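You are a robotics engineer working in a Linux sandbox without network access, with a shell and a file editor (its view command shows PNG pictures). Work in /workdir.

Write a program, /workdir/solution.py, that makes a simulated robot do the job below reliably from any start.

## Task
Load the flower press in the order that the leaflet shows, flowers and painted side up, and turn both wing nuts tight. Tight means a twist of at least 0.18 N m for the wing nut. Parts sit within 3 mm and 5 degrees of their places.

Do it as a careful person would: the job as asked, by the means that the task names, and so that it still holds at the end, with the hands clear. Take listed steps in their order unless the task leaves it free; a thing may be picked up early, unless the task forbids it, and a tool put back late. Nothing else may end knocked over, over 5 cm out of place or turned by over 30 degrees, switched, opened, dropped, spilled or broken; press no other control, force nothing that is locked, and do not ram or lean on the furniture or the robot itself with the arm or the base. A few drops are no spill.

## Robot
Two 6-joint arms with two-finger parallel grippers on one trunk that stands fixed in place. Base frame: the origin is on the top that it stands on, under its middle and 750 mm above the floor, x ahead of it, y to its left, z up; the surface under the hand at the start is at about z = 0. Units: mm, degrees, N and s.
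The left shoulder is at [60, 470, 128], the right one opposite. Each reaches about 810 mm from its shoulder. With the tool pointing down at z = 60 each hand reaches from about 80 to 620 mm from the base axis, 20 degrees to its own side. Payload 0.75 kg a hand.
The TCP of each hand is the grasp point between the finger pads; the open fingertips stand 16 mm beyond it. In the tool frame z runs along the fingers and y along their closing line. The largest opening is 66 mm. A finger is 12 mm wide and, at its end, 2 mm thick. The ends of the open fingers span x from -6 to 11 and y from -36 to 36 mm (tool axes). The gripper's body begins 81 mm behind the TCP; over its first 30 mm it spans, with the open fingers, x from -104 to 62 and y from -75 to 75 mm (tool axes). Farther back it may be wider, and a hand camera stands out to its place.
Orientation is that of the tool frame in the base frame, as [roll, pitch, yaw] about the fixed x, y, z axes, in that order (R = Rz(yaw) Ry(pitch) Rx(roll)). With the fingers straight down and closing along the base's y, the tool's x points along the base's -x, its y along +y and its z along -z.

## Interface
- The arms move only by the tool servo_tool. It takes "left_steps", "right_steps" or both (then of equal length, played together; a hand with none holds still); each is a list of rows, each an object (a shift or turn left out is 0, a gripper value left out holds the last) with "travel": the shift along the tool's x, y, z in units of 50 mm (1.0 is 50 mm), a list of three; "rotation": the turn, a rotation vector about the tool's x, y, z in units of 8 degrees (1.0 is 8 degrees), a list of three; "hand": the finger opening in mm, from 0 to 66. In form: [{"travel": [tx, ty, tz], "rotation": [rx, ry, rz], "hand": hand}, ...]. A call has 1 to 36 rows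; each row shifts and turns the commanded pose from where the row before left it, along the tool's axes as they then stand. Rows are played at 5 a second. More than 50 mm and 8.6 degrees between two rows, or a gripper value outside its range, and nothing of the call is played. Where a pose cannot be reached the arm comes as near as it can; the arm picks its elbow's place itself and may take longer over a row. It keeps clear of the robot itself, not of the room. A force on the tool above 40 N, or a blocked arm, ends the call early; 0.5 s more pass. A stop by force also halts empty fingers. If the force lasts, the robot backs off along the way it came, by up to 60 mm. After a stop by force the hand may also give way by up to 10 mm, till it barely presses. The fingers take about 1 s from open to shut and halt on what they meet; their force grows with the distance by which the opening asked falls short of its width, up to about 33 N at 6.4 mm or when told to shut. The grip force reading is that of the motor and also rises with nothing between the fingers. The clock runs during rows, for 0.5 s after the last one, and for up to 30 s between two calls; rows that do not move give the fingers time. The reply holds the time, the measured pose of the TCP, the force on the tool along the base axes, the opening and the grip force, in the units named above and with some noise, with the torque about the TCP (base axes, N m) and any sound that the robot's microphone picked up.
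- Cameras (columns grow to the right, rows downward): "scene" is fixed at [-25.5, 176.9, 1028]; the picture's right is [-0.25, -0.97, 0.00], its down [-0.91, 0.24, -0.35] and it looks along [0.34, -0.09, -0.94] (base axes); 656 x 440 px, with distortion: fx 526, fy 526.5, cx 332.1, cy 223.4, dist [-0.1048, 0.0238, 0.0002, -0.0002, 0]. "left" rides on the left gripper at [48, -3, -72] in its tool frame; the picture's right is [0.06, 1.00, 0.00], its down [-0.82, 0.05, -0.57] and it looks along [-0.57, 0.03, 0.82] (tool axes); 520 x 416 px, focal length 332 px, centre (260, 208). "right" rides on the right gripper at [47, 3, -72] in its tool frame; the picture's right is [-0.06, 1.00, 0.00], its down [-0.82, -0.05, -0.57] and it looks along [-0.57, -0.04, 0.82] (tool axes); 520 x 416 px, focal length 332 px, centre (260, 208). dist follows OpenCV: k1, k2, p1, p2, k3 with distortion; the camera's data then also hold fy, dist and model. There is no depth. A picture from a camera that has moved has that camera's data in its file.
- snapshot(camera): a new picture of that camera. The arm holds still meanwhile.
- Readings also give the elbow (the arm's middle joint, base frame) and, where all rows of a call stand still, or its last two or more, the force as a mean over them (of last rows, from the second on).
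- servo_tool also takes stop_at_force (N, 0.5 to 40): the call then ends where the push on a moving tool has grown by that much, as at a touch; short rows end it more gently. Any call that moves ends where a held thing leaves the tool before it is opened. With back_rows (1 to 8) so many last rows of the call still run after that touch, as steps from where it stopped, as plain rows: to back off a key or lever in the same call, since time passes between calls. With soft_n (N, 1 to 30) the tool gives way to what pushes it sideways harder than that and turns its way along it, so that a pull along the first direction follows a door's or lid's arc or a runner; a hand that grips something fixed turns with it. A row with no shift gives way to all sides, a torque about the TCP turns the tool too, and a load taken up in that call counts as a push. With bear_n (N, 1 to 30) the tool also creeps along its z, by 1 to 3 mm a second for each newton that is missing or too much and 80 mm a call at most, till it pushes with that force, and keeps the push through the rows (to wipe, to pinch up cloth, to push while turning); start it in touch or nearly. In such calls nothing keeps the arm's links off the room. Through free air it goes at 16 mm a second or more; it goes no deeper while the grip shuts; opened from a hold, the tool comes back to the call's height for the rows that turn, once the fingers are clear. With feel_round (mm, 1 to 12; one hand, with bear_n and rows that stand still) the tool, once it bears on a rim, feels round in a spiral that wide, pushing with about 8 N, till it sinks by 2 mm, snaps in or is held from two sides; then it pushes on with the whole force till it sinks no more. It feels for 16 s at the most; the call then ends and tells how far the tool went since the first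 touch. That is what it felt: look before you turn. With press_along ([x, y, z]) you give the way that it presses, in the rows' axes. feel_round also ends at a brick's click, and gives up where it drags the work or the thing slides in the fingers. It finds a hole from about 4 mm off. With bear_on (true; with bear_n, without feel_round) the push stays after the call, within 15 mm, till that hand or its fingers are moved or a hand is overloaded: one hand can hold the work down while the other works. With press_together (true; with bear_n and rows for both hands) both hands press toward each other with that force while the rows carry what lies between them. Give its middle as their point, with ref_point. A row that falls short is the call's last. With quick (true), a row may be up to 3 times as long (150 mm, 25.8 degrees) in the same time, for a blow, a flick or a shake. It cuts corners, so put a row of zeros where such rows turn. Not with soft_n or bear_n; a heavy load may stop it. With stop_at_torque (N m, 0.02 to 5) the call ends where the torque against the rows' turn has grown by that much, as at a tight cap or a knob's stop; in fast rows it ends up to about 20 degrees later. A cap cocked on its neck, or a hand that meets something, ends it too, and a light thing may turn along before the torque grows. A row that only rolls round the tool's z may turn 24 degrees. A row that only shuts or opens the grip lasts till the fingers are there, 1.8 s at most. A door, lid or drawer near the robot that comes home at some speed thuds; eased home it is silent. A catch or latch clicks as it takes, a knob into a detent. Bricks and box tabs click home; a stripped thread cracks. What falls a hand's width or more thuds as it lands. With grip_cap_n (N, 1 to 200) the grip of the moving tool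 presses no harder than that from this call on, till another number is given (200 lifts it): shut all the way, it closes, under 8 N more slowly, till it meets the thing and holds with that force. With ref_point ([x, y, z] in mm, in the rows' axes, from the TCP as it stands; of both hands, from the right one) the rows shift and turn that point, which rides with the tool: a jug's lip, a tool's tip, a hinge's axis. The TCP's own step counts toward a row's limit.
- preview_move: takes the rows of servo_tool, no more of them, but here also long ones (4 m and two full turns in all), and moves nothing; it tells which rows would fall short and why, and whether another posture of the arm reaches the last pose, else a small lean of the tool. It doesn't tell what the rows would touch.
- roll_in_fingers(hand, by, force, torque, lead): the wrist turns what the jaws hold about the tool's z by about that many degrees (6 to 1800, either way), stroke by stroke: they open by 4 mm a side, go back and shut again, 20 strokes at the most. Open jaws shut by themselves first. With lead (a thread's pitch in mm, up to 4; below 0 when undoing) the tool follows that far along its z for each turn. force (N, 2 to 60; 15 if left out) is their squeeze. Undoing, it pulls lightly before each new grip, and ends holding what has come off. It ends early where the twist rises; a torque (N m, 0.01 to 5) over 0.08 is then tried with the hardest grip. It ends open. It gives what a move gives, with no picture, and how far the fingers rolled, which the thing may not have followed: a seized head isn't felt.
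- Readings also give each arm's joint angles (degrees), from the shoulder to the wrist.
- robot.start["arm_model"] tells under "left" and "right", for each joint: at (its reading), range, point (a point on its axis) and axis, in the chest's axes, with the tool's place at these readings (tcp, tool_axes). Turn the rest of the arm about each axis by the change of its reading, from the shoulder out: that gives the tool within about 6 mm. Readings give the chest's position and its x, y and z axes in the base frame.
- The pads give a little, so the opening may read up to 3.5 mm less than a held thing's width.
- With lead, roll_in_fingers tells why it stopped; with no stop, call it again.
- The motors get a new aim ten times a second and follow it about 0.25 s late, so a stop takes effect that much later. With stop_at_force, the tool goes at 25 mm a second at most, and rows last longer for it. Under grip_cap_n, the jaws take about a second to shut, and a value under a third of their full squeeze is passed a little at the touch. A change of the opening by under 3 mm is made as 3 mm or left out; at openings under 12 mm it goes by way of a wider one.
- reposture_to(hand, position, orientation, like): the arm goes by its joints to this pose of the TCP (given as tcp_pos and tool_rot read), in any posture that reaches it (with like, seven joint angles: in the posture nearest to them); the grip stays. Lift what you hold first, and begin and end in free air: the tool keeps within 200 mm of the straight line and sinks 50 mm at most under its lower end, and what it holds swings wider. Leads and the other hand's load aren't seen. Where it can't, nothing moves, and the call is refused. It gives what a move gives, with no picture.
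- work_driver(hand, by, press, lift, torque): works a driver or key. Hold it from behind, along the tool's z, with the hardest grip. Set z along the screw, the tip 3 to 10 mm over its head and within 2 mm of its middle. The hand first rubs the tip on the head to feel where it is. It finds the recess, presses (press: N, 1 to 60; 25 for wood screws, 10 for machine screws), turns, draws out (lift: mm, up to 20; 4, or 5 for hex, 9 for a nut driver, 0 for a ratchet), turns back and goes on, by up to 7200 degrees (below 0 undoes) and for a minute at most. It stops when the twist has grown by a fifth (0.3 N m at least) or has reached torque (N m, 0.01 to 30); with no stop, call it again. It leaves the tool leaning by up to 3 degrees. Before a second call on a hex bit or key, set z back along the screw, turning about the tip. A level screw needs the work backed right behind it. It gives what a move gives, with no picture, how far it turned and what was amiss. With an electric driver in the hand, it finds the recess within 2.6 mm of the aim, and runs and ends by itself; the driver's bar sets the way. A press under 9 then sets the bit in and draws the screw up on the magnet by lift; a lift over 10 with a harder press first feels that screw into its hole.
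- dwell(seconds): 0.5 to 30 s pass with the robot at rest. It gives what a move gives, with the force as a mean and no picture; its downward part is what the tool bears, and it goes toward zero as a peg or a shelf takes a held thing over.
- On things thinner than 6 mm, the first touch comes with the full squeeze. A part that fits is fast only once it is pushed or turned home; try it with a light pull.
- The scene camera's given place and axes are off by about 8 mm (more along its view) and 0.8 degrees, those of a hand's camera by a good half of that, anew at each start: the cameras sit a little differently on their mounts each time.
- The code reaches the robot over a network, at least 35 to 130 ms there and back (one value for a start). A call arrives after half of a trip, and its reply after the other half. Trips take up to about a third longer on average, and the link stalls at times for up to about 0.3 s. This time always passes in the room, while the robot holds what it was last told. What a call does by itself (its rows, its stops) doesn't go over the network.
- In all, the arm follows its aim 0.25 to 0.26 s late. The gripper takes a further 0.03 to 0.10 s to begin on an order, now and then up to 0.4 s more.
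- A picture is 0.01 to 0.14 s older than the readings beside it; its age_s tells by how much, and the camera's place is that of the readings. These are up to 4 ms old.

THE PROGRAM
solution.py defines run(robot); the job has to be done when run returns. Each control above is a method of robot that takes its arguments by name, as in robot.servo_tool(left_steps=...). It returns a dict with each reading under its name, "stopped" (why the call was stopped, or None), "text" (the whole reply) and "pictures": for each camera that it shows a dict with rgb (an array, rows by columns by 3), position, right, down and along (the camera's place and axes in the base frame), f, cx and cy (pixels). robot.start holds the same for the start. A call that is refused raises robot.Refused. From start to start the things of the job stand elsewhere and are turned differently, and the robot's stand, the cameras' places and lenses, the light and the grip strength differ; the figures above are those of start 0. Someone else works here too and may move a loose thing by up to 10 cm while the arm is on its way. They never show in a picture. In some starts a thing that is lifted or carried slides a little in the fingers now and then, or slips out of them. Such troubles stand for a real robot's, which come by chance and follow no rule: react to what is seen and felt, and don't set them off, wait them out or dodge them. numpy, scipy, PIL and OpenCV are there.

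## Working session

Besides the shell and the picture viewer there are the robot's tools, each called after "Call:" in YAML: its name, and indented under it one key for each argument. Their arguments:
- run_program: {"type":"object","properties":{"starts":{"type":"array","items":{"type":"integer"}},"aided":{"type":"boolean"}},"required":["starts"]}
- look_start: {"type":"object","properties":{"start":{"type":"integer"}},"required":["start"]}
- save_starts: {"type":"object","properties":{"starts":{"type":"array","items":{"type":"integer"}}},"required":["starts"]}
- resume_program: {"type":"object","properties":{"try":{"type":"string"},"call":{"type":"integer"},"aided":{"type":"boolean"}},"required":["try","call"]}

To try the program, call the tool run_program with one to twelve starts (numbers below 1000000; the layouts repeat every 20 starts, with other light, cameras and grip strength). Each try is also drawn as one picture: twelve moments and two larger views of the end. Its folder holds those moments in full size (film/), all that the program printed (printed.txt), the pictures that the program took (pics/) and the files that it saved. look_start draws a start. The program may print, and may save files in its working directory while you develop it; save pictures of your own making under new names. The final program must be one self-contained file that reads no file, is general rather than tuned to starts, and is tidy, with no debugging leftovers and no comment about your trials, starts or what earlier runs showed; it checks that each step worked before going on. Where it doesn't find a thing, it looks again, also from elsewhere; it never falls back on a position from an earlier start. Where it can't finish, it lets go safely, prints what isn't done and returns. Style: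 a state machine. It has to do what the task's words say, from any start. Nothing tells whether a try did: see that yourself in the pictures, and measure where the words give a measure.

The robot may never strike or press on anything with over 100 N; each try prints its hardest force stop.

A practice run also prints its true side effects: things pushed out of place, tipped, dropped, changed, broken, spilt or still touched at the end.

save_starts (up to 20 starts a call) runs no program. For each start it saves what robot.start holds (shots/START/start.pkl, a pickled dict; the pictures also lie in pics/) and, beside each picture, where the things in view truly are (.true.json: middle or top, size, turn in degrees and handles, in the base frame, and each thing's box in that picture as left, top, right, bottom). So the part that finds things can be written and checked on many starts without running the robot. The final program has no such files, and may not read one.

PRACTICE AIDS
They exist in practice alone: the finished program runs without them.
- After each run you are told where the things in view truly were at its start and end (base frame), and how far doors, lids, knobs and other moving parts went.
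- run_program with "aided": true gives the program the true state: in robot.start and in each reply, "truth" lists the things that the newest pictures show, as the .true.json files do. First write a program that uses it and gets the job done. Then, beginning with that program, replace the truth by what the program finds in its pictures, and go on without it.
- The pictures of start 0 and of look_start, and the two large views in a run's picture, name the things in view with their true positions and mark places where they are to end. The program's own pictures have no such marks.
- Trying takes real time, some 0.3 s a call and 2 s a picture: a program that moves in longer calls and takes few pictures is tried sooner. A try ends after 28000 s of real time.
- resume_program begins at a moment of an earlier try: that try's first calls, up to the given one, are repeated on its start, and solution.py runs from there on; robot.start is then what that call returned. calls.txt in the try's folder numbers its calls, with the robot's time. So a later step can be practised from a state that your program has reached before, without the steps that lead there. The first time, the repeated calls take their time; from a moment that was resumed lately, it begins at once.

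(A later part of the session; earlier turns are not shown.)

```bash
cd /workdir && ls && wc -l src/*.py
```

```text
__pycache__
build.sh
cal0.pkl
cal1.py
cal2.py
cal3.pkl
cal3.py
cal6.pkl
calb0.pkl
calb3.pkl
calb6.pkl
col.py
colours.pkl
dev.py
e1.py
e2.py
ex2.py
ex3.py
ex4.py
ex5.py
exp1.py
final.py
fing.py
fing2.py
hk.py
lib.py
mont.py
moves.pkl
nx.py
off.py
old
pics
platecols.pkl
plateviews.pkl
pm.py
press.py
ringviews.pkl
runs
sag.pkl
shots
small0.pkl
small1.pkl
small10.pkl
small11.pkl
small12.pkl
small15.pkl
small16.pkl
small9.pkl
solution.py
src
start0
stub.py
sub.py
t1.py
t10.py
t11.py
t12.py
t13.py
t14.py
t15.py
t16.py
t17.py
t18.py
t19.py
t2.py
t20.py
t21.py
t22.py
t23.py
t24.py
t3.py
t30.py
t31.py
t32.py
t33.py
t34.py
t35.py
t4.py
t40.py
t41.py
t42.py
t43.py
t44.py
t45.py
t46.py
t47.py
t48.py
t49.py
t5.py
t50.py
t51.py
t52.py
t53.py
t54.py
t55.py
t56.py
t57.py
t6.py
t60.py
t61.py
t62.py
t63.py
t64.py
t65.py
t66.py
t67.py
t68.py
t7.py
t70.py
t71.py
t72.py
t73.py
t74.py
t75.py
t76.py
t8.py
t9.py
v
vis0.py
   236 src/a_head.py
   598 src/b_view.py
   328 src/c_arm.py
   117 src/d_hand.py
   168 src/e_job.py
   184 src/f_plates.py
   219 src/g_nuts.py
   197 src/h_states.py
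  2047 total
```

```bash
cd /workdir && cat src/g_nuts.py
```

```text
    # Wing nuts

    def glints(self, view):
        """Where a view shows brass other than on the bolts, be it on the table or on the press."""
        spots = []
        for z in (8.0, BASE_TOP + self.stack + 8):
            bolts = [view.on_level(view.pixels(self.bolt(end, BOLT_TOP - BASE_TOP)[:3, 3]), z)
                     for end in (1, -1) if self.covered[end < 0] > THICKNESS["nut"]]
            for spot in view.brass_spots(z):
                if (self.on_stack(spot) == (z > 8) and self.link.clear(spot, 0)
                        and all(np.linalg.norm(spot - bolt) > 25 for bolt in bolts)
                        and np.linalg.norm((spot - view.arm.chain.shoulder)[:2]) < 620):
                    spots.append(spot)
        return spots

    def find_nut(self, hand):
        """The pose of a loose nut, measured from two sides, and a view of it from above."""
        tried = []
        for overview in itertools.chain([None], hand.sweep([(370, 420), (540, 400), (540, 260)], 300, 10)):
            hand.glints = self.glints(overview) if overview else hand.glints
            while hand.glints:
                spot = hand.glints.pop(0)
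                if any(np.linalg.norm(spot - other) < 20 for other in tried):
                    continue
                tried.append(spot)
                views = [hand.view_from(spot, hand.outward(spot), 170, pitch) for pitch in (-10, 22)][::-1]
                near = sorted(self.glints(views[0]), key=lambda seen: np.linalg.norm(seen - spot)) if all(views) else []
                hand.glints[:0] = near
                if near and np.linalg.norm(near[0] - spot) < 30:
                    poses = [flat(*near[0], yaw) @ turn(Y, lean) @ turn(Z, roll) @ shift(z=-NUT_MIDDLE)
                             for lean, roll in NUT_RESTS for yaw in range(0, 360 if lean else 180, 10)]
                    fit = locate_nut(views, nut_outline, poses, np.array([X, Y]), (6, 6, 6, 10, 15, 10))
                    self.hook("nut", hand, fit, views)
                    if fit.good(0.65, 50) and fit.pose[2, 3] < BOLT_TOP - 3:
                        return fit.pose, views[0]
        return None, None

    def nut_grasp(self, hand, point, across, down, depth, opening, floor):
        """The pose within reach, pointing nearest to down, that has a point between the pads; None if there is none."""
        for lean in (0, -10, 10, -20, 20, -30, 30):
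            grasps = [above_floor(astride(point, s * across, rot(across * lean) @ down, depth), opening, floor)
                      for s in (1, -1)]
            grasps = [grasp for grasp in grasps if hand.reaches(grasp) and hand.reaches(shift(z=25) @ grasp)]
            if grasps:
                return min(grasps, key=lambda grasp: abs(hand.solve(grasp)[5]))
        return None

    def seize_nut(self, hand, nut, grasp, opening, width, force=200):
        """Takes a nut in this pose after a last look, and lifts it; returns its pose in the tool's frame."""
        hand.travel(shift(z=25) @ grasp, height=grasp[2, 3] + 50, step=25, hand=OPEN, rest=2)
        view = hand.look()
        fit = triangulate([view], nut_outline, nut, (3, 3, 1.5, 3, 3, 3), (14, 9, 6, 4, 3, 2))
        self.hook("before", hand, view, fit, nut)
        if not fit.good(0.5, 25):
            raise Trouble("the wing nut is not where it was")
        move = shift(*(fit.pose - nut)[:2, 3])
        hand.grip(opening)
        hand.touch_down(move @ grasp, 21, (1.3, 1.5, 5))
        held = inv(hand.pose) @ move @ nut
        self.hook("landed", hand, untwist(inv(move @ grasp) @ hand.pose), hand.link.reply[hand.side + "_wrist_force"])
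        hand.take("wing nut", width, force)
        self.hook("gripped", hand, width, held, hand.opening)
        hand.move(shift(z=25) @ grasp, step=10, rest=2)
        if not hand.holds:
            raise Trouble("the wing nut has slipped out")
        return held

    def take_by_hub(self, hand, nut, view):
        """Takes a lying nut by its hub's faces, with a finger between the wings; None if there is no room for that."""
        hub, across = apply(nut, Z * HUB_MIDDLE), unit(nut[:3, 2] * [1, 1, 0])
        way = flat(*hub[:2], TRAY_RIM, np.degrees(np.arctan2(across[1], across[0])))
        tray, table = (view.share(view.colour(name), way, 36, 12)[0] for name in ("tray", "plain"))
        floor, on_tray = hub[2] - 4, tray > 0.1 and (table < 0.04 or hub[2] > HUB_R + TRAY_FLOOR - 2)
        self.hook("room", hand, hub, tray, table, view.share(view.colour("tray"), way, 21, 10)[0])
        if on_tray and table > 0.04:
            floor = TRAY_RIM + 0.5
        elif not on_tray and view.share(view.colour("tray"), way, 21, 10)[0] > 0.06:
            return None
        grasp = self.nut_grasp(hand, hub, across, -nut[:3, 0] * np.sign(nut[2, 0]), 11, 21, floor)
        return None if grasp is None else self.seize_nut(hand, nut, grasp, 21, 12.5, 12)

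    def take_by_wings(self, hand, nut, force):
        """Takes a nut by its wing tips; returns its pose in the tool's frame if it is fit to go onto a bolt."""
        floor = apply(nut, np.vstack(nut_bodies()))[:, 2].min()
        down = -nut[:3, 2] if tilt(nut) < 30 else -Z
        grasp = self.nut_grasp(hand, nut[:3, 3], nut[:3, 1], down, 4, 48, floor + 1.5 * (tilt(nut) < 45))
        if grasp is None:
            raise Trouble("a wing nut lies out of reach")
        held = self.seize_nut(hand, nut, grasp, 48, NUT_SPAN - 0.5, force)
        return self.nut_in_hand(hand, held)

    def nut_in_hand(self, hand, held):
        """Measures a nut held by its wing tips near this pose; None if it sits askew or is not to be seen."""
        view = hand.look()
        held = shift(y=-held[1, 3]) @ held @ turn(Z, 180 * (held[1, 1] < 0))
        fit = view.held("nut", held, (2, 1, 2, 6, 10, 4))
        self.hook("held", hand, view, fit)
        return fit.pose if fit.good(0.6, 25) and tilt(fit.pose) > 165 else None

    def lay_aside(self, hand, nut, view):
        """Lays the nut just taken from this pose on the barest ground near by."""
        ways = [shift(*rot(Z * (hand.outward(nut[:3, 3]) + swing)) @ X * 45) for swing in range(60, 301, 20)]
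        place = hand.taken_from
        way = min(ways, key=lambda way: view.clutter(way @ shift(*nut[:3, 3]), 40, 40) + 9 * (not hand.reaches(way @ place))
                  + 9 * (1 - view.share(view.free, way @ shift(*nut[:3, 3]), 40, 40)[1]))
        hand.move(way @ hand.pose, way @ shift(z=5) @ place, step=12, rest=2)
        hand.let_go(56)
        hand.back_out(70)
        hand.glints.insert(0, apply(way @ nut, Z * NUT_MIDDLE))

    def hand_over(self, giver, held):
        """Passes a nut held by its hub to the other hand, which takes it by its wing tips; returns how it holds it."""
        taker, meeting = giver.other, pointing_down((WORK_X, giver.sign * 125, 110), giver.sign * 55, -40)
        wings, lean = np.sign(held[1, 2]), 0.7 * np.degrees(np.arcsin(held[2, 2]))
        held = (shift(PAD_X, 0, 11) @ turn(X, wings * lean)
                @ frame(np.c_[Z * wings, X, Y * wings], Y * -wings * HUB_MIDDLE))
        giver.travel(meeting @ frame(np.diag([wings, -wings, -1]), (PAD_X, 0, 4)) @ inv(held), step=25, rest=2)
        if not giver.holds:
            raise Trouble("the wing nut has slipped out")
        nut = giver.pose @ held
        taker.travel(meeting @ shift(z=-45), height=110, hand=OPEN, rest=3)
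        for _ in range(4):
            view = taker.look()
            poses = [nut @ turn(Z, yaw) @ turn(Y, lean) @ turn(X, roll)
                     for yaw in range(-36, 37, 9) for lean in range(-18, 19, 9) for roll in range(-24, 25, 12)]
            fit = locate_nut([view], wings_outline, poses, view.camera[:3, :2].T, (5, 5, 4, 6, 6, 8))
            self.hook("pass", taker, view, fit, nut)
            nut = fit.pose if fit.good(0.7, 20) else nut
            grasp = astride(nut[:3, 3], nut[:3, 1] * np.sign(nut[:3, 1] @ meeting[:3, 1]), -nut[:3, 2], 4)
            if (abs(untwist(inv(grasp) @ taker.pose)) < (2.5, 4, 3, 9, 9, 9)).all():
                break
            taker.hover(grasp, (1.5, 2, 2))
        else:
            raise Trouble("the hands do not line up")
        held = inv(taker.pose) @ nut
        taker.take("wing nut", NUT_SPAN - 0.5)
        taker.taken_from = pointing_down((130, taker.sign * 170, 4 + THICKNESS["nut"]), 0)
        giver.let_go(44)
        giver.move(giver.pose @ shift(z=-60), step=12)
        taker.move(pointing_down((WORK_X, taker.sign * 20, 140), 0), step=25, rest=2)
        return self.nut_in_hand(taker, held)

    def hold_press(self, hand, end):
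        """Presses the closed fingertips onto the corner of the base at this end."""
        corner = self.bolt(end) @ shift(end * 27, hand.sign * 32)
        pose = corner @ pointing_down((0, 0, 0), -hand.sign * 90, -35) @ shift(*-FINGER[2])
        hand.travel(shift(0, hand.sign * 30, 60) @ pose, height=70, hand=0.0)
        hand.hover(shift(z=9) @ pose, (2, 2, 4))
        hand.sink(23, rows=6)
        self.hook("pressing", hand, pose)
        if abs((hand.pose - pose)[2, 3]) > 6.5:
            raise Trouble("the fingertips have missed the base")

    def nut_on(self, hand, end):
        """Looks from above at the nut on a bolt; returns its pose, or None if there is none."""
        for swing in (0, 50, -50):
            spot = self.bolt(end)[:3, 3]
            hand.travel(flat(*spot[:2], TRAVEL_Z + 12, hand.outward(spot)) @ pointing_down(-15 * X, swing), hand=OPEN, rest=2)
            view = hand.look()
            self.base_in(view, search=False)
            top = self.bolt(end, BOLT_TOP + 7 - BASE_TOP)
            fit = locate_nut([view], nut_outline, [top @ turn(Z, yaw) for yaw in range(0, 180, 10)], np.array([X, Y]),
                             (3, 3, 3, 0.5, 0.5, 8))
            self.hook("nut", hand, fit, [view])
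            if (fit.good(0.72, 25) and np.linalg.norm((fit.pose - top)[:3, 3]) < 16
                    and view.share(view.colour("brass"), fit.pose, 3, NUT_SPAN - 4)[0] > 0.2):
                return fit.pose
        return None

    def seat(self, end):
        """The height of a nut's wing tips once it is tight."""
        return BASE_TOP + self.stack + self.covered[end < 0] + 0.5

    def nut_between(self, hand, nut):
        """Measures a nut on its bolt that was last known in this pose between the open fingers; None if it is not there."""
        view = hand.look()
        starts = [levelled(nut, nut[2, 3], heading(nut)) @ turn(Z, yaw) for yaw in range(-32, 33, 8)]
        fit = locate_nut([view], nut_outline, starts, 0.4 * np.array([X, Y]), (2, 2, 1.5, 0.5, 0.5, 8))
        self.hook("meet", hand, view, fit, nut)
        return fit.pose if fit.good(0.62, 25) else None

    def meet_nut(self, hand, nut, end):
        """Sees to it that the open fingers stand on either side of a nut on its bolt; returns the nut's pose, or None."""
        for _ in range(3):
            x, y, z = (inv(hand.pose) @ nut)[:3, 3]
            if np.hypot(x, y) > 3.6 or not -4 < z < 11.5:
                if z < 15:
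                    hand.back_out(nut[2, 3] + TIP_Z + 12)
                across = heading(levelled(nut @ turn(Z, 90), 0, hand.outward(nut[:3, 3]) + 10))
                goal = pointing_down((*nut[:2, 3], min(self.seat(end) + 7, nut[2, 3] + 4)), across)
                hand.touch_down(goal, nut[2, 3] + TIP_Z + 10 - goal[2, 3], (1.5, 1.5, 5))
                nut = self.nut_between(hand, nut)
            if nut is None or (np.hypot(*(inv(hand.pose) @ nut)[:2, 3]) <= 3.6 and -4 < (hand.pose - nut)[2, 3] < 11.5):
                return nut
        return None

    def stroke_nut(self, hand, nut, end):
        """Turns a nut through one stroke of the wrist; returns its new pose if that is seen, and the last twist."""
        start = wrap(hand.q[5] + heading(hand.pose) - heading(nut) + 90 + FORK_PLAY - FORK_SLACK, 180)
        sweep, turned, twists = 150 - start, 0.0, [0.0]
        rows = hand.roll(start - hand.q[5]) + [{"hand": FORK}]
        if self.turned[end] + sweep - FORK_SLACK < FREE_RUN:
            turned = sweep
            stopped = hand.play(rows + hand.roll(sweep), stop_at_torque=0.3, grip_cap_n=200)
        else:
            stopped = hand.play(rows, grip_cap_n=200)
            while not stopped and twists[-1] < TIGHT and turned < sweep - 5 + 15 * (twists[-1] > 0.15):
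                step = np.clip((TIGHT + 0.04 - twists[-1]) / 0.014, 7, 23 if self.turned[end] < FULL_RUN else 13)
                stopped, turned = hand.play(hand.roll(step, 24)), turned + step
                twists.append(self.link.reply[hand.side + "_wrist_torque"][2])
        self.hook("stroke", hand, self.turned[end], turned, twists, stopped, hand.opening)
        self.turned[end] = max(self.turned[end] + turned - FORK_SLACK, FULL_RUN * bool(stopped or max(twists) > 0.25))
        if stopped:
            hand.grip(48)
            raise Trouble("the wrist was stopped while turning a nut")
        nut = flat(*nut[:2, 3], nut[2, 3] - turned / 360 * PITCH, heading(hand.pose) + 90 + FORK_PLAY)
        hand.play([{"hand": 48.0}] + hand.roll(-FORK_PLAY if twists[-1] >= TIGHT else -200))
        return self.nut_between(hand, nut), twists[-1]
```

```bash
cd /workdir && cat src/h_states.py src/d_hand.py
```

```text
# ---------------------------------------------------------------- the state machine

class Job(Bench):
    """Each state is a method that does one step, checks it, and returns the next state."""

    def __init__(self, robot):
        super().__init__(robot)
        self.parts, self.loose = None, [-1, 1, -1]
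        self.studied, self.released = None, False
        self.carrier, self.held, self.nut_tries = self.right, None, 0

    def run(self, state):
        troubles = collections.Counter()
        while state:
            try:
                self.hook("state", None, state.__name__, self)
                state = state()
            except (Trouble, self.link.robot.Refused) as trouble:
                print(f"{state.__name__}: {trouble}")
                self.hook("trouble", None, state.__name__, trouble)
                stage = (len(self.parts or ()), len(self.loose))
                troubles[stage] += 1
                self.clear_hands()
                state = None if troubles[stage] > 5 else self.check_base if self.parts is not None else self.survey
        self.clear_hands()
        print("Not done: " + ", ".join(self.undone()) if self.undone() else "The press is loaded and tight.")

    def clear_hands(self):
        """Lets go safely, and takes both hands away from the work."""
        for hand in self.hands[::-1]:
            for step in (hand.empty, hand.stand_by):
                try:
                    step()
                except (Trouble, self.link.robot.Refused) as trouble:
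                    print(f"clearing the {hand.side} hand: {trouble}")

    def undone(self):
        if self.parts is None:
            return ["everything"]
        return ([f"fit a {kind}" for kind, _ in self.parts] + ["tighten a nut" for _ in self.loose]
                + ["put the press back"] * (self.home is not None and not self.base_near(self.home, 25, 15)))

    def next_step(self):
        if self.parts:
            return self.fetch_nut if self.parts[0][0] == "nut" else self.fit_part
        return self.tighten if self.loose else self.put_back

    def survey(self):
        seen = []
        for hand in self.hands:
            self.use(hand).survey()
            seen.append(self.find_base(hand))
        self.align_arms(seen)
        self.lane = [hand.sign * min(hand.sign * pose[1, 3] - 105 for pose in hand.things.values()) for hand in self.hands]
        return self.read

    def read(self):
        views, middle = [], np.array([630.0, 0, 0])
        for hand, aside in ((self.right, -40), (self.left, 80), (self.right, -90), (self.left, 0), (self.right, 30)):
            place = np.array([300, hand.sign * 50, 200])
            way = middle + Y * aside - place
            self.use(hand).travel(pointing_down(place, np.degrees(np.arctan2(way[1], way[0])), -45), rest=2)
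            views.append(hand.look())
            leaflet, score = locate_leaflet(views)
            order = read_leaflet(views, leaflet) if score > 0.6 else None
            self.hook("leaflet", hand, untwist(leaflet), score, order)
            if score > 0.6:
                self.link.leaflet, middle = leaflet, apply(leaflet, X * 90)
            if order:
                self.parts = [(kind, 0) for kind in order] + list(itertools.product(("spacer", "washer", "nut"), (1, -1)))
                return self.fetch_base
        raise Trouble("the leaflet cannot be read")

    def check_base(self):
        self.find_base(self.left if self.base[1, 3] > 0 else self.right)
        return self.fetch_base if self.parts or self.loose else self.put_back

    def fetch_base(self):
        for slack in np.linspace(1, 1.7, 8) + 0.7 * (self.studied is not None):
            if self.base_near(shift(WORK_X), 12 * slack, 9 * slack) and abs(self.bolt(1)[1, 3]) < 8 * slack:
                return self.study
            if any(self.covered):
                self.slide_press(levelled(shift(WORK_X), BASE_TOP, heading(self.base)))
            else:
                self.drag_base()
        raise Trouble("the base does not come to the work place")

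    def study(self):
        if self.parts and (self.studied is None or not self.base_near(self.studied, 25, 12)):
            self.study_base()
            self.studied = self.base
        return self.check_part if self.parts and (self.stack or self.released) else self.next_step()

    def fit_part(self):
        """Fits the next plate, spacer or washer."""
        kind, end = self.parts[0]
        for hand in (self.left, self.right) if kind in ("card", "spacer") else (self.right, self.left):
            held = (self.pick_ring if end else self.pick_plate)(self.use(hand), kind)
            if held is not None:
                break
        else:
            raise Trouble(f"no loose {kind} is to be seen")
        on_tips = self.thread(hand, kind, held, end)
        self.carrier, self.released = hand, True
        self.release(hand, on_tips, end)
        return self.check_part

    def check_part(self):
        """Counts the next part as fitted if it is seen in its place."""
        hand, (kind, end) = self.use(self.carrier), self.parts[0]
        there = self.nut_on(hand, end) is not None if kind == "nut" else self.in_place(hand, kind, end)
        released, self.released = self.released, False
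        if released and not there and kind != "nut":
            self.push_home(hand, kind, end)
            there = self.in_place(hand, kind, end)
        if released and not there:
            raise Trouble(f"the {kind} is not in its place")
        if there:
            print(f"The {kind} is in its place.")
            if end:
                self.covered[end < 0] += THICKNESS[kind]
            else:
                self.stack += THICKNESS[kind]
            self.parts, self.nut_tries = self.parts[1:], 0
        return self.next_step()

    def fetch_nut(self):
        """Takes an upright nut by its wings and a lying one by its hub; one that lies awkwardly is first laid aside."""
        for hand in sorted((self.right, self.left), key=lambda hand: not hand.glints):
            nut, view = self.find_nut(self.use(hand))
            if nut is not None:
                break
        else:
            raise Trouble("no loose wing nut is to be seen")
        self.carrier, self.nut_tries = hand, self.nut_tries + 1
        if self.nut_tries > 9:
            raise Trouble("the wing nut cannot be taken")
        if tilt(nut) > 55 and self.nut_tries % 3:
            self.held = self.take_by_hub(hand, nut, view)
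            if self.held is not None:
                return self.pass_nut
        self.held = self.take_by_wings(hand, nut, 200 if tilt(nut) < 30 else 6)
        if tilt(nut) < 30 and self.held is not None:
            return self.fit_nut
        self.lay_aside(hand, nut, view)
        return self.fetch_nut

    def pass_nut(self):
        self.held = self.hand_over(self.carrier, self.held)
        self.carrier = self.carrier.other
        if self.held is None:
            raise Trouble("the wing nut sits askew in the fingers")
        return self.fit_nut

    def fit_nut(self):
        hand = self.use(self.carrier)
        self.thread(hand, "nut", self.held, self.parts[0][1])
        self.released, self.turned[self.parts[0][1]] = True, 0.0
        hand.let_go(50)
        hand.back_out()
        return self.check_part

    def tighten(self):
        hand, end, nut = self.right, self.loose[0], None
        hand.stand_by()
        self.hold_press(hand.other, -end)
        for _ in range(22):
            if nut is None:
                hand.back_out()
                nut = self.nut_on(hand, end)
            if nut is None:
                self.covered[end < 0] -= THICKNESS["nut"]
                self.parts = [("nut", end)]
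                raise Trouble("a wing nut is not seen on its bolt")
            nut = self.meet_nut(hand, nut, end)
            if nut is not None:
                nut, torque = self.stroke_nut(hand, nut, end)
                if torque >= TIGHT and nut is not None and abs(nut[2, 3] - self.seat(end)) < 3:
                    print(f"The {'far' if end > 0 else 'near'} nut is tight: the wrist reads {torque:.2f} N m.")
                    self.loose.pop(0)
                    self.clear_hands()
                    return self.check_base
        raise Trouble("a wing nut does not get tight")

    def put_back(self):
        for _ in range(3):
            if self.home is None or self.base_near(self.home, 25, 15):
                return None
            self.slide_press(self.home)
        raise Trouble("the press does not go back to its place")


def run(robot):
    job = Job(robot)
    job.run(job.survey)


# ---------------------------------------------------------------- what a hand knows

class Hand(Arm):
    """An arm, what it holds, and the poses of the plates as its own camera has found them."""

    def __init__(self, link, side, kinds):
        super().__init__(link, side)
        self.kinds, self.things, self.glints, self.vain_sweeps = kinds, {}, [], 0
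        self.hearsay, self.taken_from, self.width = np.eye(4), None, 0.0

    def stand_by(self, back=False):
        """Goes to the pose from which this hand watches the work place, or farther back if the other needs the room."""
        pose = pointing_down((WORK_X, self.sign * 205, 200), -self.sign * 90)
        back = back or gap(pose, self.other.pose) < 8
        pose = shift(y=self.sign * 130 * back) @ pose
        if np.abs(untwist(inv(pose) @ self.pose)).max() > 15:
            self.travel(pose, hand=OPEN, rest=2)
        self.watching = not back

    def take(self, name, width, force=200):
        """Closes the fingers on a thing of this width."""
        if not -5.5 < self.grip(0, force) - width < 3.5:
            raise Trouble(f"the {name} was missed")
        self.taken_from, self.width = self.pose, width

    @property
    def holds(self):
        """Whether the thing last taken is still between the fingers."""
        return self.taken_from is not None and self.opening > max(self.width - 7, 7)

    def let_go(self, opening):
        self.taken_from = None
        self.grip(opening)

    def back_out(self, height=TRAVEL_Z):
        """Draws the hand back along its fingers up to this height."""
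        pose = self.pose
        for way in np.arange(min(120.0, (pose[2, 3] - height) / min(pose[2, 2], -0.5)), 8, -12):
            if self.chain.margin(self.solve(pose @ shift(z=-way))) > 0:
                self.move(pose @ shift(z=-way), step=20)
                return

    def empty(self):
        """Puts what the hand holds back where it came from, and lifts the hand clear."""
        place, self.taken_from = self.taken_from if self.holds else None, None
        if place is not None:
            self.back_out()
            self.travel(shift(z=25) @ place)
            self.touch_down(place, 15, (2, 2, 5))
            self.glints.insert(0, place[:3, 3] * [1, 1, 0] + 8 * Z)
        self.grip(min(OPEN, self.opening + 16) if self.opening > 1.5 else 0)
        self.back_out()

    def find_fingers(self):
        for x, y in ((150, 170), (110, 200), (130, 140), (180, 120)):
            self.travel(pointing_down((x, self.sign * y, 130), 0, 20), hand=OPEN, rest=2)
            if self.measure_fingers(self.look()):
                return
        raise Trouble(f"the {self.side} camera does not see its fingers")

    def view_from(self, spot, yaw, distance, pitch=20.0, lean=0.0):
        """Looks at a spot, more aslant than asked if the reach requires it; None if even that fails."""
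        spot = np.asarray(spot, float)
        for less in range(0, 41, 5):
            pose = self.gaze(spot, yaw, distance, pitch - less)
            pose = shift(*spot) @ turn(rot(Z * yaw) @ X, lean) @ shift(*-spot) @ pose
            if self.reaches(pose, 8):
                self.travel(pose, hand=OPEN, rest=2)
                return self.look()
        return None

    def sweep(self, spots, distance=300.0, pitch=15.0):
        """Views of these spots, which are given for the left side, and then of the rest of this hand's side."""
        rest = ((330, 130), (170, 200), (470, 250), (470, 420), (230, 450), (350, 560), (420, 0), (200, 0))
        for x, y in (*spots, *rest):
            spot = (x, self.sign * y, 12)
            view = self.view_from(spot, self.outward(spot) + (0, 50, -50)[self.vain_sweeps % 3], distance, pitch)
            if view:
                yield view
        self.vain_sweeps += 1

    def take_stock(self, view, search):
        """Notes the plates on the tray in a view, and calibrates the arm on them."""
        if search:
            found = [(kind, fit) for kind in self.kinds for fit in view.plates(kind)
                     if fit.pose[0, 3] < 520 and view.on_tray(fit.pose)]
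        else:
            found = [(kind, view.locate(plate_outline(kind), pose, 8, 4)) for (kind, _), pose in self.things.items()
                     if view.share(view.free, pose, PLATE_LENGTH, PLATE_WIDTH)[1] > 0.6]
        for kind, fit in found:
            if fit.good(0.7, 50):
                name = next((name for name, pose in self.things.items() if name[0] == kind
                             and apart(pose, fit.pose) < 35), (kind, len(self.sightings)))
                self.note(view, name, RAIL_TOP + THICKNESS[kind], fit)
        if self.sightings:
            self.things = self.calibrate()[0]
            self.doubt = max(1.0, 15 / len({id(sighting[0]) for sighting in self.sightings}) ** 1.5)

    def survey(self):
        """Finds the plates on this hand's tray, and measures the arm's errors on them."""
        self.errors, self.doubt, self.sightings, self.things = np.zeros(14), 15.0, [], {}
        self.find_fingers()
        tray = np.array([340.0, self.sign * 275, 15])
        views = [(0, 340, 25, 0), (-60, 290, 20, 8), (60, 290, 20, -8), (120, 250, 5, 8), (0, 250, 0, 0), (-120, 250, 5, -8)]
        for count, (swing, distance, pitch, lean) in enumerate(views):
            view = self.view_from(tray, self.outward(tray) + swing, distance, pitch, lean)
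            if view:
                self.take_stock(view, search=count < 3 or not self.things)
        if not self.things:
            raise Trouble(f"the {self.side} hand finds no plates")

    def swivelled(self, angle):
        """The move that a turn of the whole arm about its first joint gives to all it has seen."""
        foot = self.chain.points[0]
        return shift(*foot) @ turn(self.chain.axes[0], angle) @ shift(*-foot)
```

```bash
cd /workdir && cat src/c_arm.py
```

```text
# ---------------------------------------------------------------- arms

class Link:
    """The robot, and its latest readings."""

    def __init__(self, robot):
        self.robot, self.reply, self.leaflet = robot, robot.start, None

    def servo(self, **arguments):
        self.reply = self.robot.servo_tool(**arguments)
        return self.reply["stopped"]

    def clear(self, points, margin):
        """Whether all these points keep this far from the leaflet."""
        if self.leaflet is None:
            return True
        x, y, z = np.atleast_2d(apply(inv(self.leaflet), points)).T
        behind = x > z * np.tan(np.radians(LEAFLET_LEAN)) - margin
        return not (behind & (abs(y) < LEAFLET_WIDTH / 2 + margin) & (z < LEAFLET_HEIGHT + margin)).any()

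    def picture(self, side):
        return self.robot.snapshot(camera=side)["pictures"][side]


class Arm:
    """One arm with its camera. It takes true poses and keeps track of the pose last commanded."""

    # The errors: six joint offsets, the sag of shoulder and elbow, the camera's shift and turn on its mount.
    ERROR_SPREAD = np.array([0.7, 1.0, 1.0, 3.0, 3.0, 3.0, 0.5, 0.5, 4.0, 4.0, 8.0, 0.4, 0.4, 0.4])

    def __init__(self, link, side):
        start = link.robot.start
        self.link, self.side, self.sign = link, side, 1 if side == "left" else -1
        self.chain, self.other, self.watching = Chain(start, side), None, False
        self.aim, self.q = self.chain.tool.copy(), self.chain.home.copy()
        self.nominal_mount = inv(self.chain.tool) @ camera_pose(start["pictures"][side])
        self.errors, self.doubt = np.zeros(14), 15.0
        self.white = np.ones(3, np.float32)
        self.finger_fit, self.sightings = None, []

    # Where the arm is

    @property
    def mount(self):
        return self.nominal_mount @ twist(self.errors[8:])

    def levers(self, q):
        """How much farther out than usual the wrist stands from the shoulder and from the elbow."""
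        points = self.chain.forward(q)[2]
        return np.linalg.norm(points[4, :2] - points[[1, 2], :2], axis=1) / 330 - 1

    def joint_errors(self, q):
        return self.errors[:6] + np.r_[0, self.errors[6:8] * self.levers(q), 0, 0, 0]

    def true_pose(self, q):
        return self.chain.pose(q + self.joint_errors(q))

    def solve(self, pose, near=None):
        """The joint readings at which the tool truly has this pose; None if out of reach."""
        q = self.chain.inverse(pose, near)
        return None if q is None else q - self.joint_errors(q - self.errors[:6])

    def reaches(self, pose, margin=3.0):
        return self.link.clear(apply(pose, HAND_POINTS), 12) and self.chain.margin(self.solve(pose)) > margin

    @property
    def pose(self):
        return self.true_pose(self.q)

    @property
    def opening(self):
        return self.link.reply[self.side + "_gripper_width"]

    @property
    def upthrust(self):
        return self.link.reply[self.side + "_wrist_force"][2]

    def outward(self, position):
        """The heading from the shoulder to a place: the wrist's roll is at its middle there."""
        way = np.asarray(position)[:2] - self.chain.shoulder[:2]
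        return np.degrees(np.arctan2(way[1], way[0]))

    @property
    def command(self):
        """The joint readings that the last command would lead to if the joints had no friction."""
        command = self.chain.inverse(self.aim, self.q)
        return self.q if command is None else command

    @property
    def friction(self):
        return FRICTION + SHOULDER * 0.62 * max(-0.2, self.levers(self.q)[0])

    def trim(self, lead, share=1.0):
        """Takes the sag out of the record of the command, knowing how far it must now be leading the joints."""
        command = self.command
        self.aim = self.chain.pose(command + share * (self.q + lead - command))

    # Moving

    def rows(self, poses, step, swing):
        rows = []
        for pose in poses:
            way, about = pose[:3, 3] - self.aim[:3, 3], rotvec(inv(self.aim) @ pose)
            count = int(max(1, np.ceil(np.linalg.norm(way) / step), np.ceil(np.linalg.norm(about) / swing)))
            for _ in range(count):
                travel = self.aim[:3, :3].T @ way / count
                rows.append({"travel": (travel / 50).tolist(), "rotation": (about / count / 8).tolist()})
                self.aim = self.aim @ frame(rot(about / count), travel)
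        return rows

    def play(self, rows, **options):
        """Plays rows; returns why they were stopped, or None."""
        stopped = None
        while rows and not stopped:
            stopped = self.link.servo(**{self.side + "_steps": rows[:36]}, **options)
            rows = rows[36:]
        for arm in (self, self.other):
            read = read_pose(self.link.reply, arm.side)
            arm.q = arm.chain.inverse(read, np.array(self.link.reply[arm.side + "_joint angles"])[Chain.MOVING])
            if stopped:
                arm.aim = read
        return stopped

    def follow(self, joints, step=48.0, swing=8.4, rest=0, hand=None, **options):
        """Commands these joint readings in turn; a watching hand that is in the way steps back first."""
        if self.other.watching and min(gap(self.true_pose(q), self.other.pose) for q in joints) < 15:
            self.other.stand_by(back=True)
        self.watching = False
        rows = self.rows([self.chain.pose(q) for q in joints], step, swing) + [{} for _ in range(rest)]
        if hand is not None:
            rows[0]["hand"] = hand
        return self.play(rows, **options)

    def line(self, start, pose, step):
        """Joint readings along a straight line from the readings start to a true pose."""
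        goal = self.solve(pose)
        if self.chain.margin(goal) < 0:
            raise Trouble(f"the {self.side} hand cannot reach {np.round(pose[:3, 3])}")
        a, b = self.chain.pose(start), self.chain.pose(goal)
        count = int(max(1, np.ceil(np.linalg.norm(b[:3, 3] - a[:3, 3]) / step), np.ceil(np.abs(goal - start).max() / 9),
                        np.ceil(np.linalg.norm(rotvec(inv(a) @ b)) / 7.5)))
        path = []
        for t in np.arange(1, count + 1) / count:
            between = start + t * (goal - start)
            q = self.chain.inverse(frame(self.chain.pose(between)[:3, :3], a[:3, 3] + t * (b - a)[:3, 3]), between)
            path.append(between if self.chain.margin(q) < 0 else q)
        return path

    def path(self, poses, step):
        path = [self.q]
        for pose in poses:
            path += self.line(path[-1], pose, step)
        return path[1:]

    def move(self, *poses, step=35.0, **options):
        return self.follow(self.path(poses, step), **options)

    def raised(self, pose, height):
        """A pose lifted to this height, and drawn toward the shoulder as far as the reach requires."""
        pose = shift(z=height - pose[2, 3]) @ pose
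        inward = unit((self.chain.shoulder - pose[:3, 3]) * [1, 1, 0])
        return next((shift(*inward * way) @ pose for way in range(0, 120, 8)
                     if self.reaches(shift(*inward * way) @ pose)), pose)

    def travel(self, pose, height=TRAVEL_Z, step=35.0, **options):
        """Goes through free air to a pose, by way of a height that clears the bolts and round the leaflet."""
        ways = [self.raised(end, height) for end in (self.pose, pose) if end[2, 3] < height - 15]
        if not all(self.link.clear(apply(self.true_pose(q), HAND_POINTS), 10) for q in self.path(ways + [pose], 35)):
            start, end = (self.raised(end, max(height, end[2, 3])) for end in (self.pose, pose))
            ways = [start, *(shift(min(0, 410 - way[0, 3])) @ way for way in (start, end)), end]
        path, lead = self.path(ways + [pose], step), self.command - self.q
        changes = np.diff([self.command, *path], axis=0)
        if self.follow(path, **options):
            raise Trouble(f"the {self.side} arm was stopped on its way")
        for change in changes:
            lead = np.clip(lead + change, -self.friction, self.friction)
        self.trim(lead, 0.75)

    def hover(self, pose, within, lever=0.0, rounds=4):
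        """Brings the arm to rest at a pose in free air with a dying quiver, which takes the friction out.

        It goes on till the miss, in the tool's axes, is small against within (x, y, z); a degree of yaw counts
        as lever millimetres.
        """
        path, goal = self.line(self.q, pose, 20.0), self.solve(pose)
        shaking = [goal + size * QUIVER for size in np.linspace(3.2, 1.0, 12) * (-1) ** np.arange(12)] + [goal]
        for count in range(rounds):
            if self.follow(shaking if count else path + shaking, rest=1):
                raise Trouble(f"the {self.side} arm was stopped while lining up")
            self.trim(0, 1 / (count + 1.35))
            miss = untwist(inv(pose) @ self.pose)
            if np.linalg.norm(miss[:3] / within) + lever * abs(miss[5]) / within[1] < 1:
                break

    def down(self, q):
        """The turn of the shoulder alone that lowers the tool by a millimetre; the other joints stay put in it."""
        return -SHOULDER / self.chain.jacobian(q)[1][2, 1]

    def sink(self, way, rows=3, shakes=0.0):
        """Lowers the tool by the shoulder; shakes of the other joints let a held part find its way sideways."""
        start = self.command
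        change = SHOULDER * (self.q + np.sign(way) * self.friction - start) + way * self.down(self.q)
        self.follow([*(start + np.outer(np.arange(1, rows + 1) / rows, change) + shakes), start + change])

    def ease(self):
        """Takes the drive off the shoulder, so that the tool neither creeps on nor presses."""
        self.follow([np.where(SHOULDER, self.q, self.command)])

    def approach(self, height):
        """Sinks through free air to about this height, and learns from that how hard the shoulder goes."""
        top = self.pose[2, 3]
        for _ in range(3):
            self.sink(max(3.0, self.pose[2, 3] - height))
            if self.upthrust > 9:
                break
            self.trim(np.where(SHOULDER, self.friction, self.command - self.q))
            if self.pose[2, 3] < min(top - 1.5, height + 3):
                break

    def over(self, pose, height):
        """The pose from which the tool sinks by this height into the given one."""
        goal = self.solve(pose)
        if goal is None:
            raise Trouble(f"the {self.side} hand cannot reach {np.round(pose[:3, 3])}")
        return self.true_pose(goal - height * self.down(goal))

    def touch_down(self, pose, rise, within):
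        """Lines up this far above a pose and lowers the tool into it, or onto what is in the way."""
        self.hover(self.over(pose, rise), within)
        self.approach(pose[2, 3] + 4)
        for more in (0.0, 2.0, 4.0):
            left = (self.pose - pose)[2, 3]
            if left > 0.7 and self.upthrust < 13:
                self.sink(min(left + more, 7), rows=1)
        self.ease()

    def roll(self, angle, step=22.5):
        """Rows that turn the tool about its own axis; a positive angle does a nut up."""
        count = max(1, int(np.ceil(abs(angle) / step)))
        self.aim = self.aim @ turn(Z, angle)
        return [{"rotation": [0, 0, angle / count / 8]} for _ in range(count)]

    def grip(self, opening, force=200):
        self.play([{"hand": float(opening)}, {}, {}], grip_cap_n=force)
        return self.opening

    # Seeing

    def look(self):
        return View(self, self.link.picture(self.side), self.opening)

    def gaze(self, spot, yaw, distance, pitch=25.0, lead=0.2):
        """The tool pose from which the camera sees a spot, lead (radians) above the picture's middle."""
        pose = pointing_down((0, 0, 0), yaw, pitch)
        return shift(*(np.asarray(spot) - apply(pose @ self.mount, unit(Z - lead * Y) * distance))) @ pose

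    def measure_fingers(self, view):
        """Finds the camera's place on its mount, and its white, from open fingers over the bare table."""
        grey = cv2.GaussianBlur(view.raw.max(2).astype(np.float32), (0, 0), 1.0)
        light = np.percentile(grey, 75)
        view.free = np.ones_like(view.free)
        view.lab = np.dstack([np.minimum(grey / light, 0.7) * 60, 0 * grey, 0 * grey]).astype(np.float32)
        outline, best = finger_outline(view.opening), (-np.inf, None)
        grid = np.arange(-13, 13.1, 0.7)
        offsets = np.array([(x, y, 0) for x in grid for y in grid])
        for depth in range(-26, 27, 2):
            pose = shift(z=depth) @ inv(self.nominal_mount)
            points, _, across = view.trace(outline, pose)
            tried = view.project(apply(pose, points) + offsets[:, None])
            rise = view.sample(view.lab, tried + 3 * across) - view.sample(view.lab, tried - 3 * across)
            score = rise[..., 0].sum(1)
            best = max(best, (score.max(), shift(*offsets[score.argmax()]) @ pose), key=lambda entry: entry[0])
        fit = view.fit(outline, best[1], [9, 9, 9, 0.4, 0.4, 0.4])
        if not fit.good(0.7):
            return False
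        self.finger_fit = fit
        self.errors[8:] = untwist(inv(self.nominal_mount) @ inv(fit.pose))
        pixels = view.raw[view.free_of_fingers() & (grey > 0.75 * light)].astype(np.float32) + 1
        ratios = pixels / pixels[:, 1:2]
        plain = (abs(np.log(ratios[:, 0])) < 0.13) & (abs(np.log(ratios[:, 2])) < 0.14)
        unclipped = plain & (pixels.max(1) < 254)
        self.white = np.median(ratios[unclipped if unclipped.sum() > 3000 else plain], 0)
        return True

    def note(self, view, name, z, fit):
        """Keeps a sighting of a thing that lies level at height z, for calibrate()."""
        slack = np.linalg.inv(fit.firmness + 1e-4 * np.eye(6)) + np.diag([0.15] * 3 + [0.05] * 3) ** 2
        self.sightings.append((view.q, name, z, fit.seen, np.linalg.cholesky(np.linalg.inv(slack)).T))

    def calibrate(self):
        """Fits the arm's errors to all sightings; returns the things' poses and the typical misfit."""
        places = {}
        for q, name, z, seen, _ in self.sightings:
            pose = self.true_pose(q) @ self.mount @ seen
            places.setdefault(name, flat(*pose[:2, 3], z, heading(pose)))
        names = list(places)
        finger_weight = np.linalg.cholesky(np.linalg.inv(
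            np.linalg.inv(self.finger_fit.firmness + 1e-4 * np.eye(6)) + np.diag([0.4] * 3 + [0.3] * 3) ** 2)).T

        def placed(x):
            return {name: places[name] @ flat(*x[14 + 3 * i:16 + 3 * i], 0, x[16 + 3 * i]) for i, name in enumerate(names)}

        def misfits(x):
            self.errors, poses, cameras, out = x[:14], placed(x), {}, []
            mount = self.mount
            for q, name, _, seen, weight in self.sightings:
                if id(q) not in cameras:
                    cameras[id(q)] = self.true_pose(q) @ mount
                error = untwist(inv(cameras[id(q)] @ seen) @ poses[name])
                if abs(error[5]) > 90 or np.abs(error[3:]).max() > 90:
                    error = untwist(inv(cameras[id(q)] @ seen) @ poses[name] @ turn(Z, 180))
                out.append(weight @ error)
            return np.array(out)

        def residuals(x):
            body = (misfits(x) * trust[:, None]).ravel()
            fingers = finger_weight @ untwist(inv(self.finger_fit.pose) @ inv(self.mount))
            return np.r_[body, fingers, (x[:14] - usual) / self.ERROR_SPREAD, x[14:] / 100]

        usual = np.r_[self.errors[0], np.zeros(13)]
        x, trust = np.r_[self.errors, np.zeros(3 * len(names))], np.ones(len(self.sightings))
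        for _ in range(5):
            x, _ = gauss_newton(residuals, x, 1)
            sizes = np.linalg.norm(misfits(x), axis=1)
            trust = 1 / np.sqrt(1 + (sizes / max(4.0, 1.5 * np.median(sizes))) ** 2)
        return placed(x), np.median(sizes)
```

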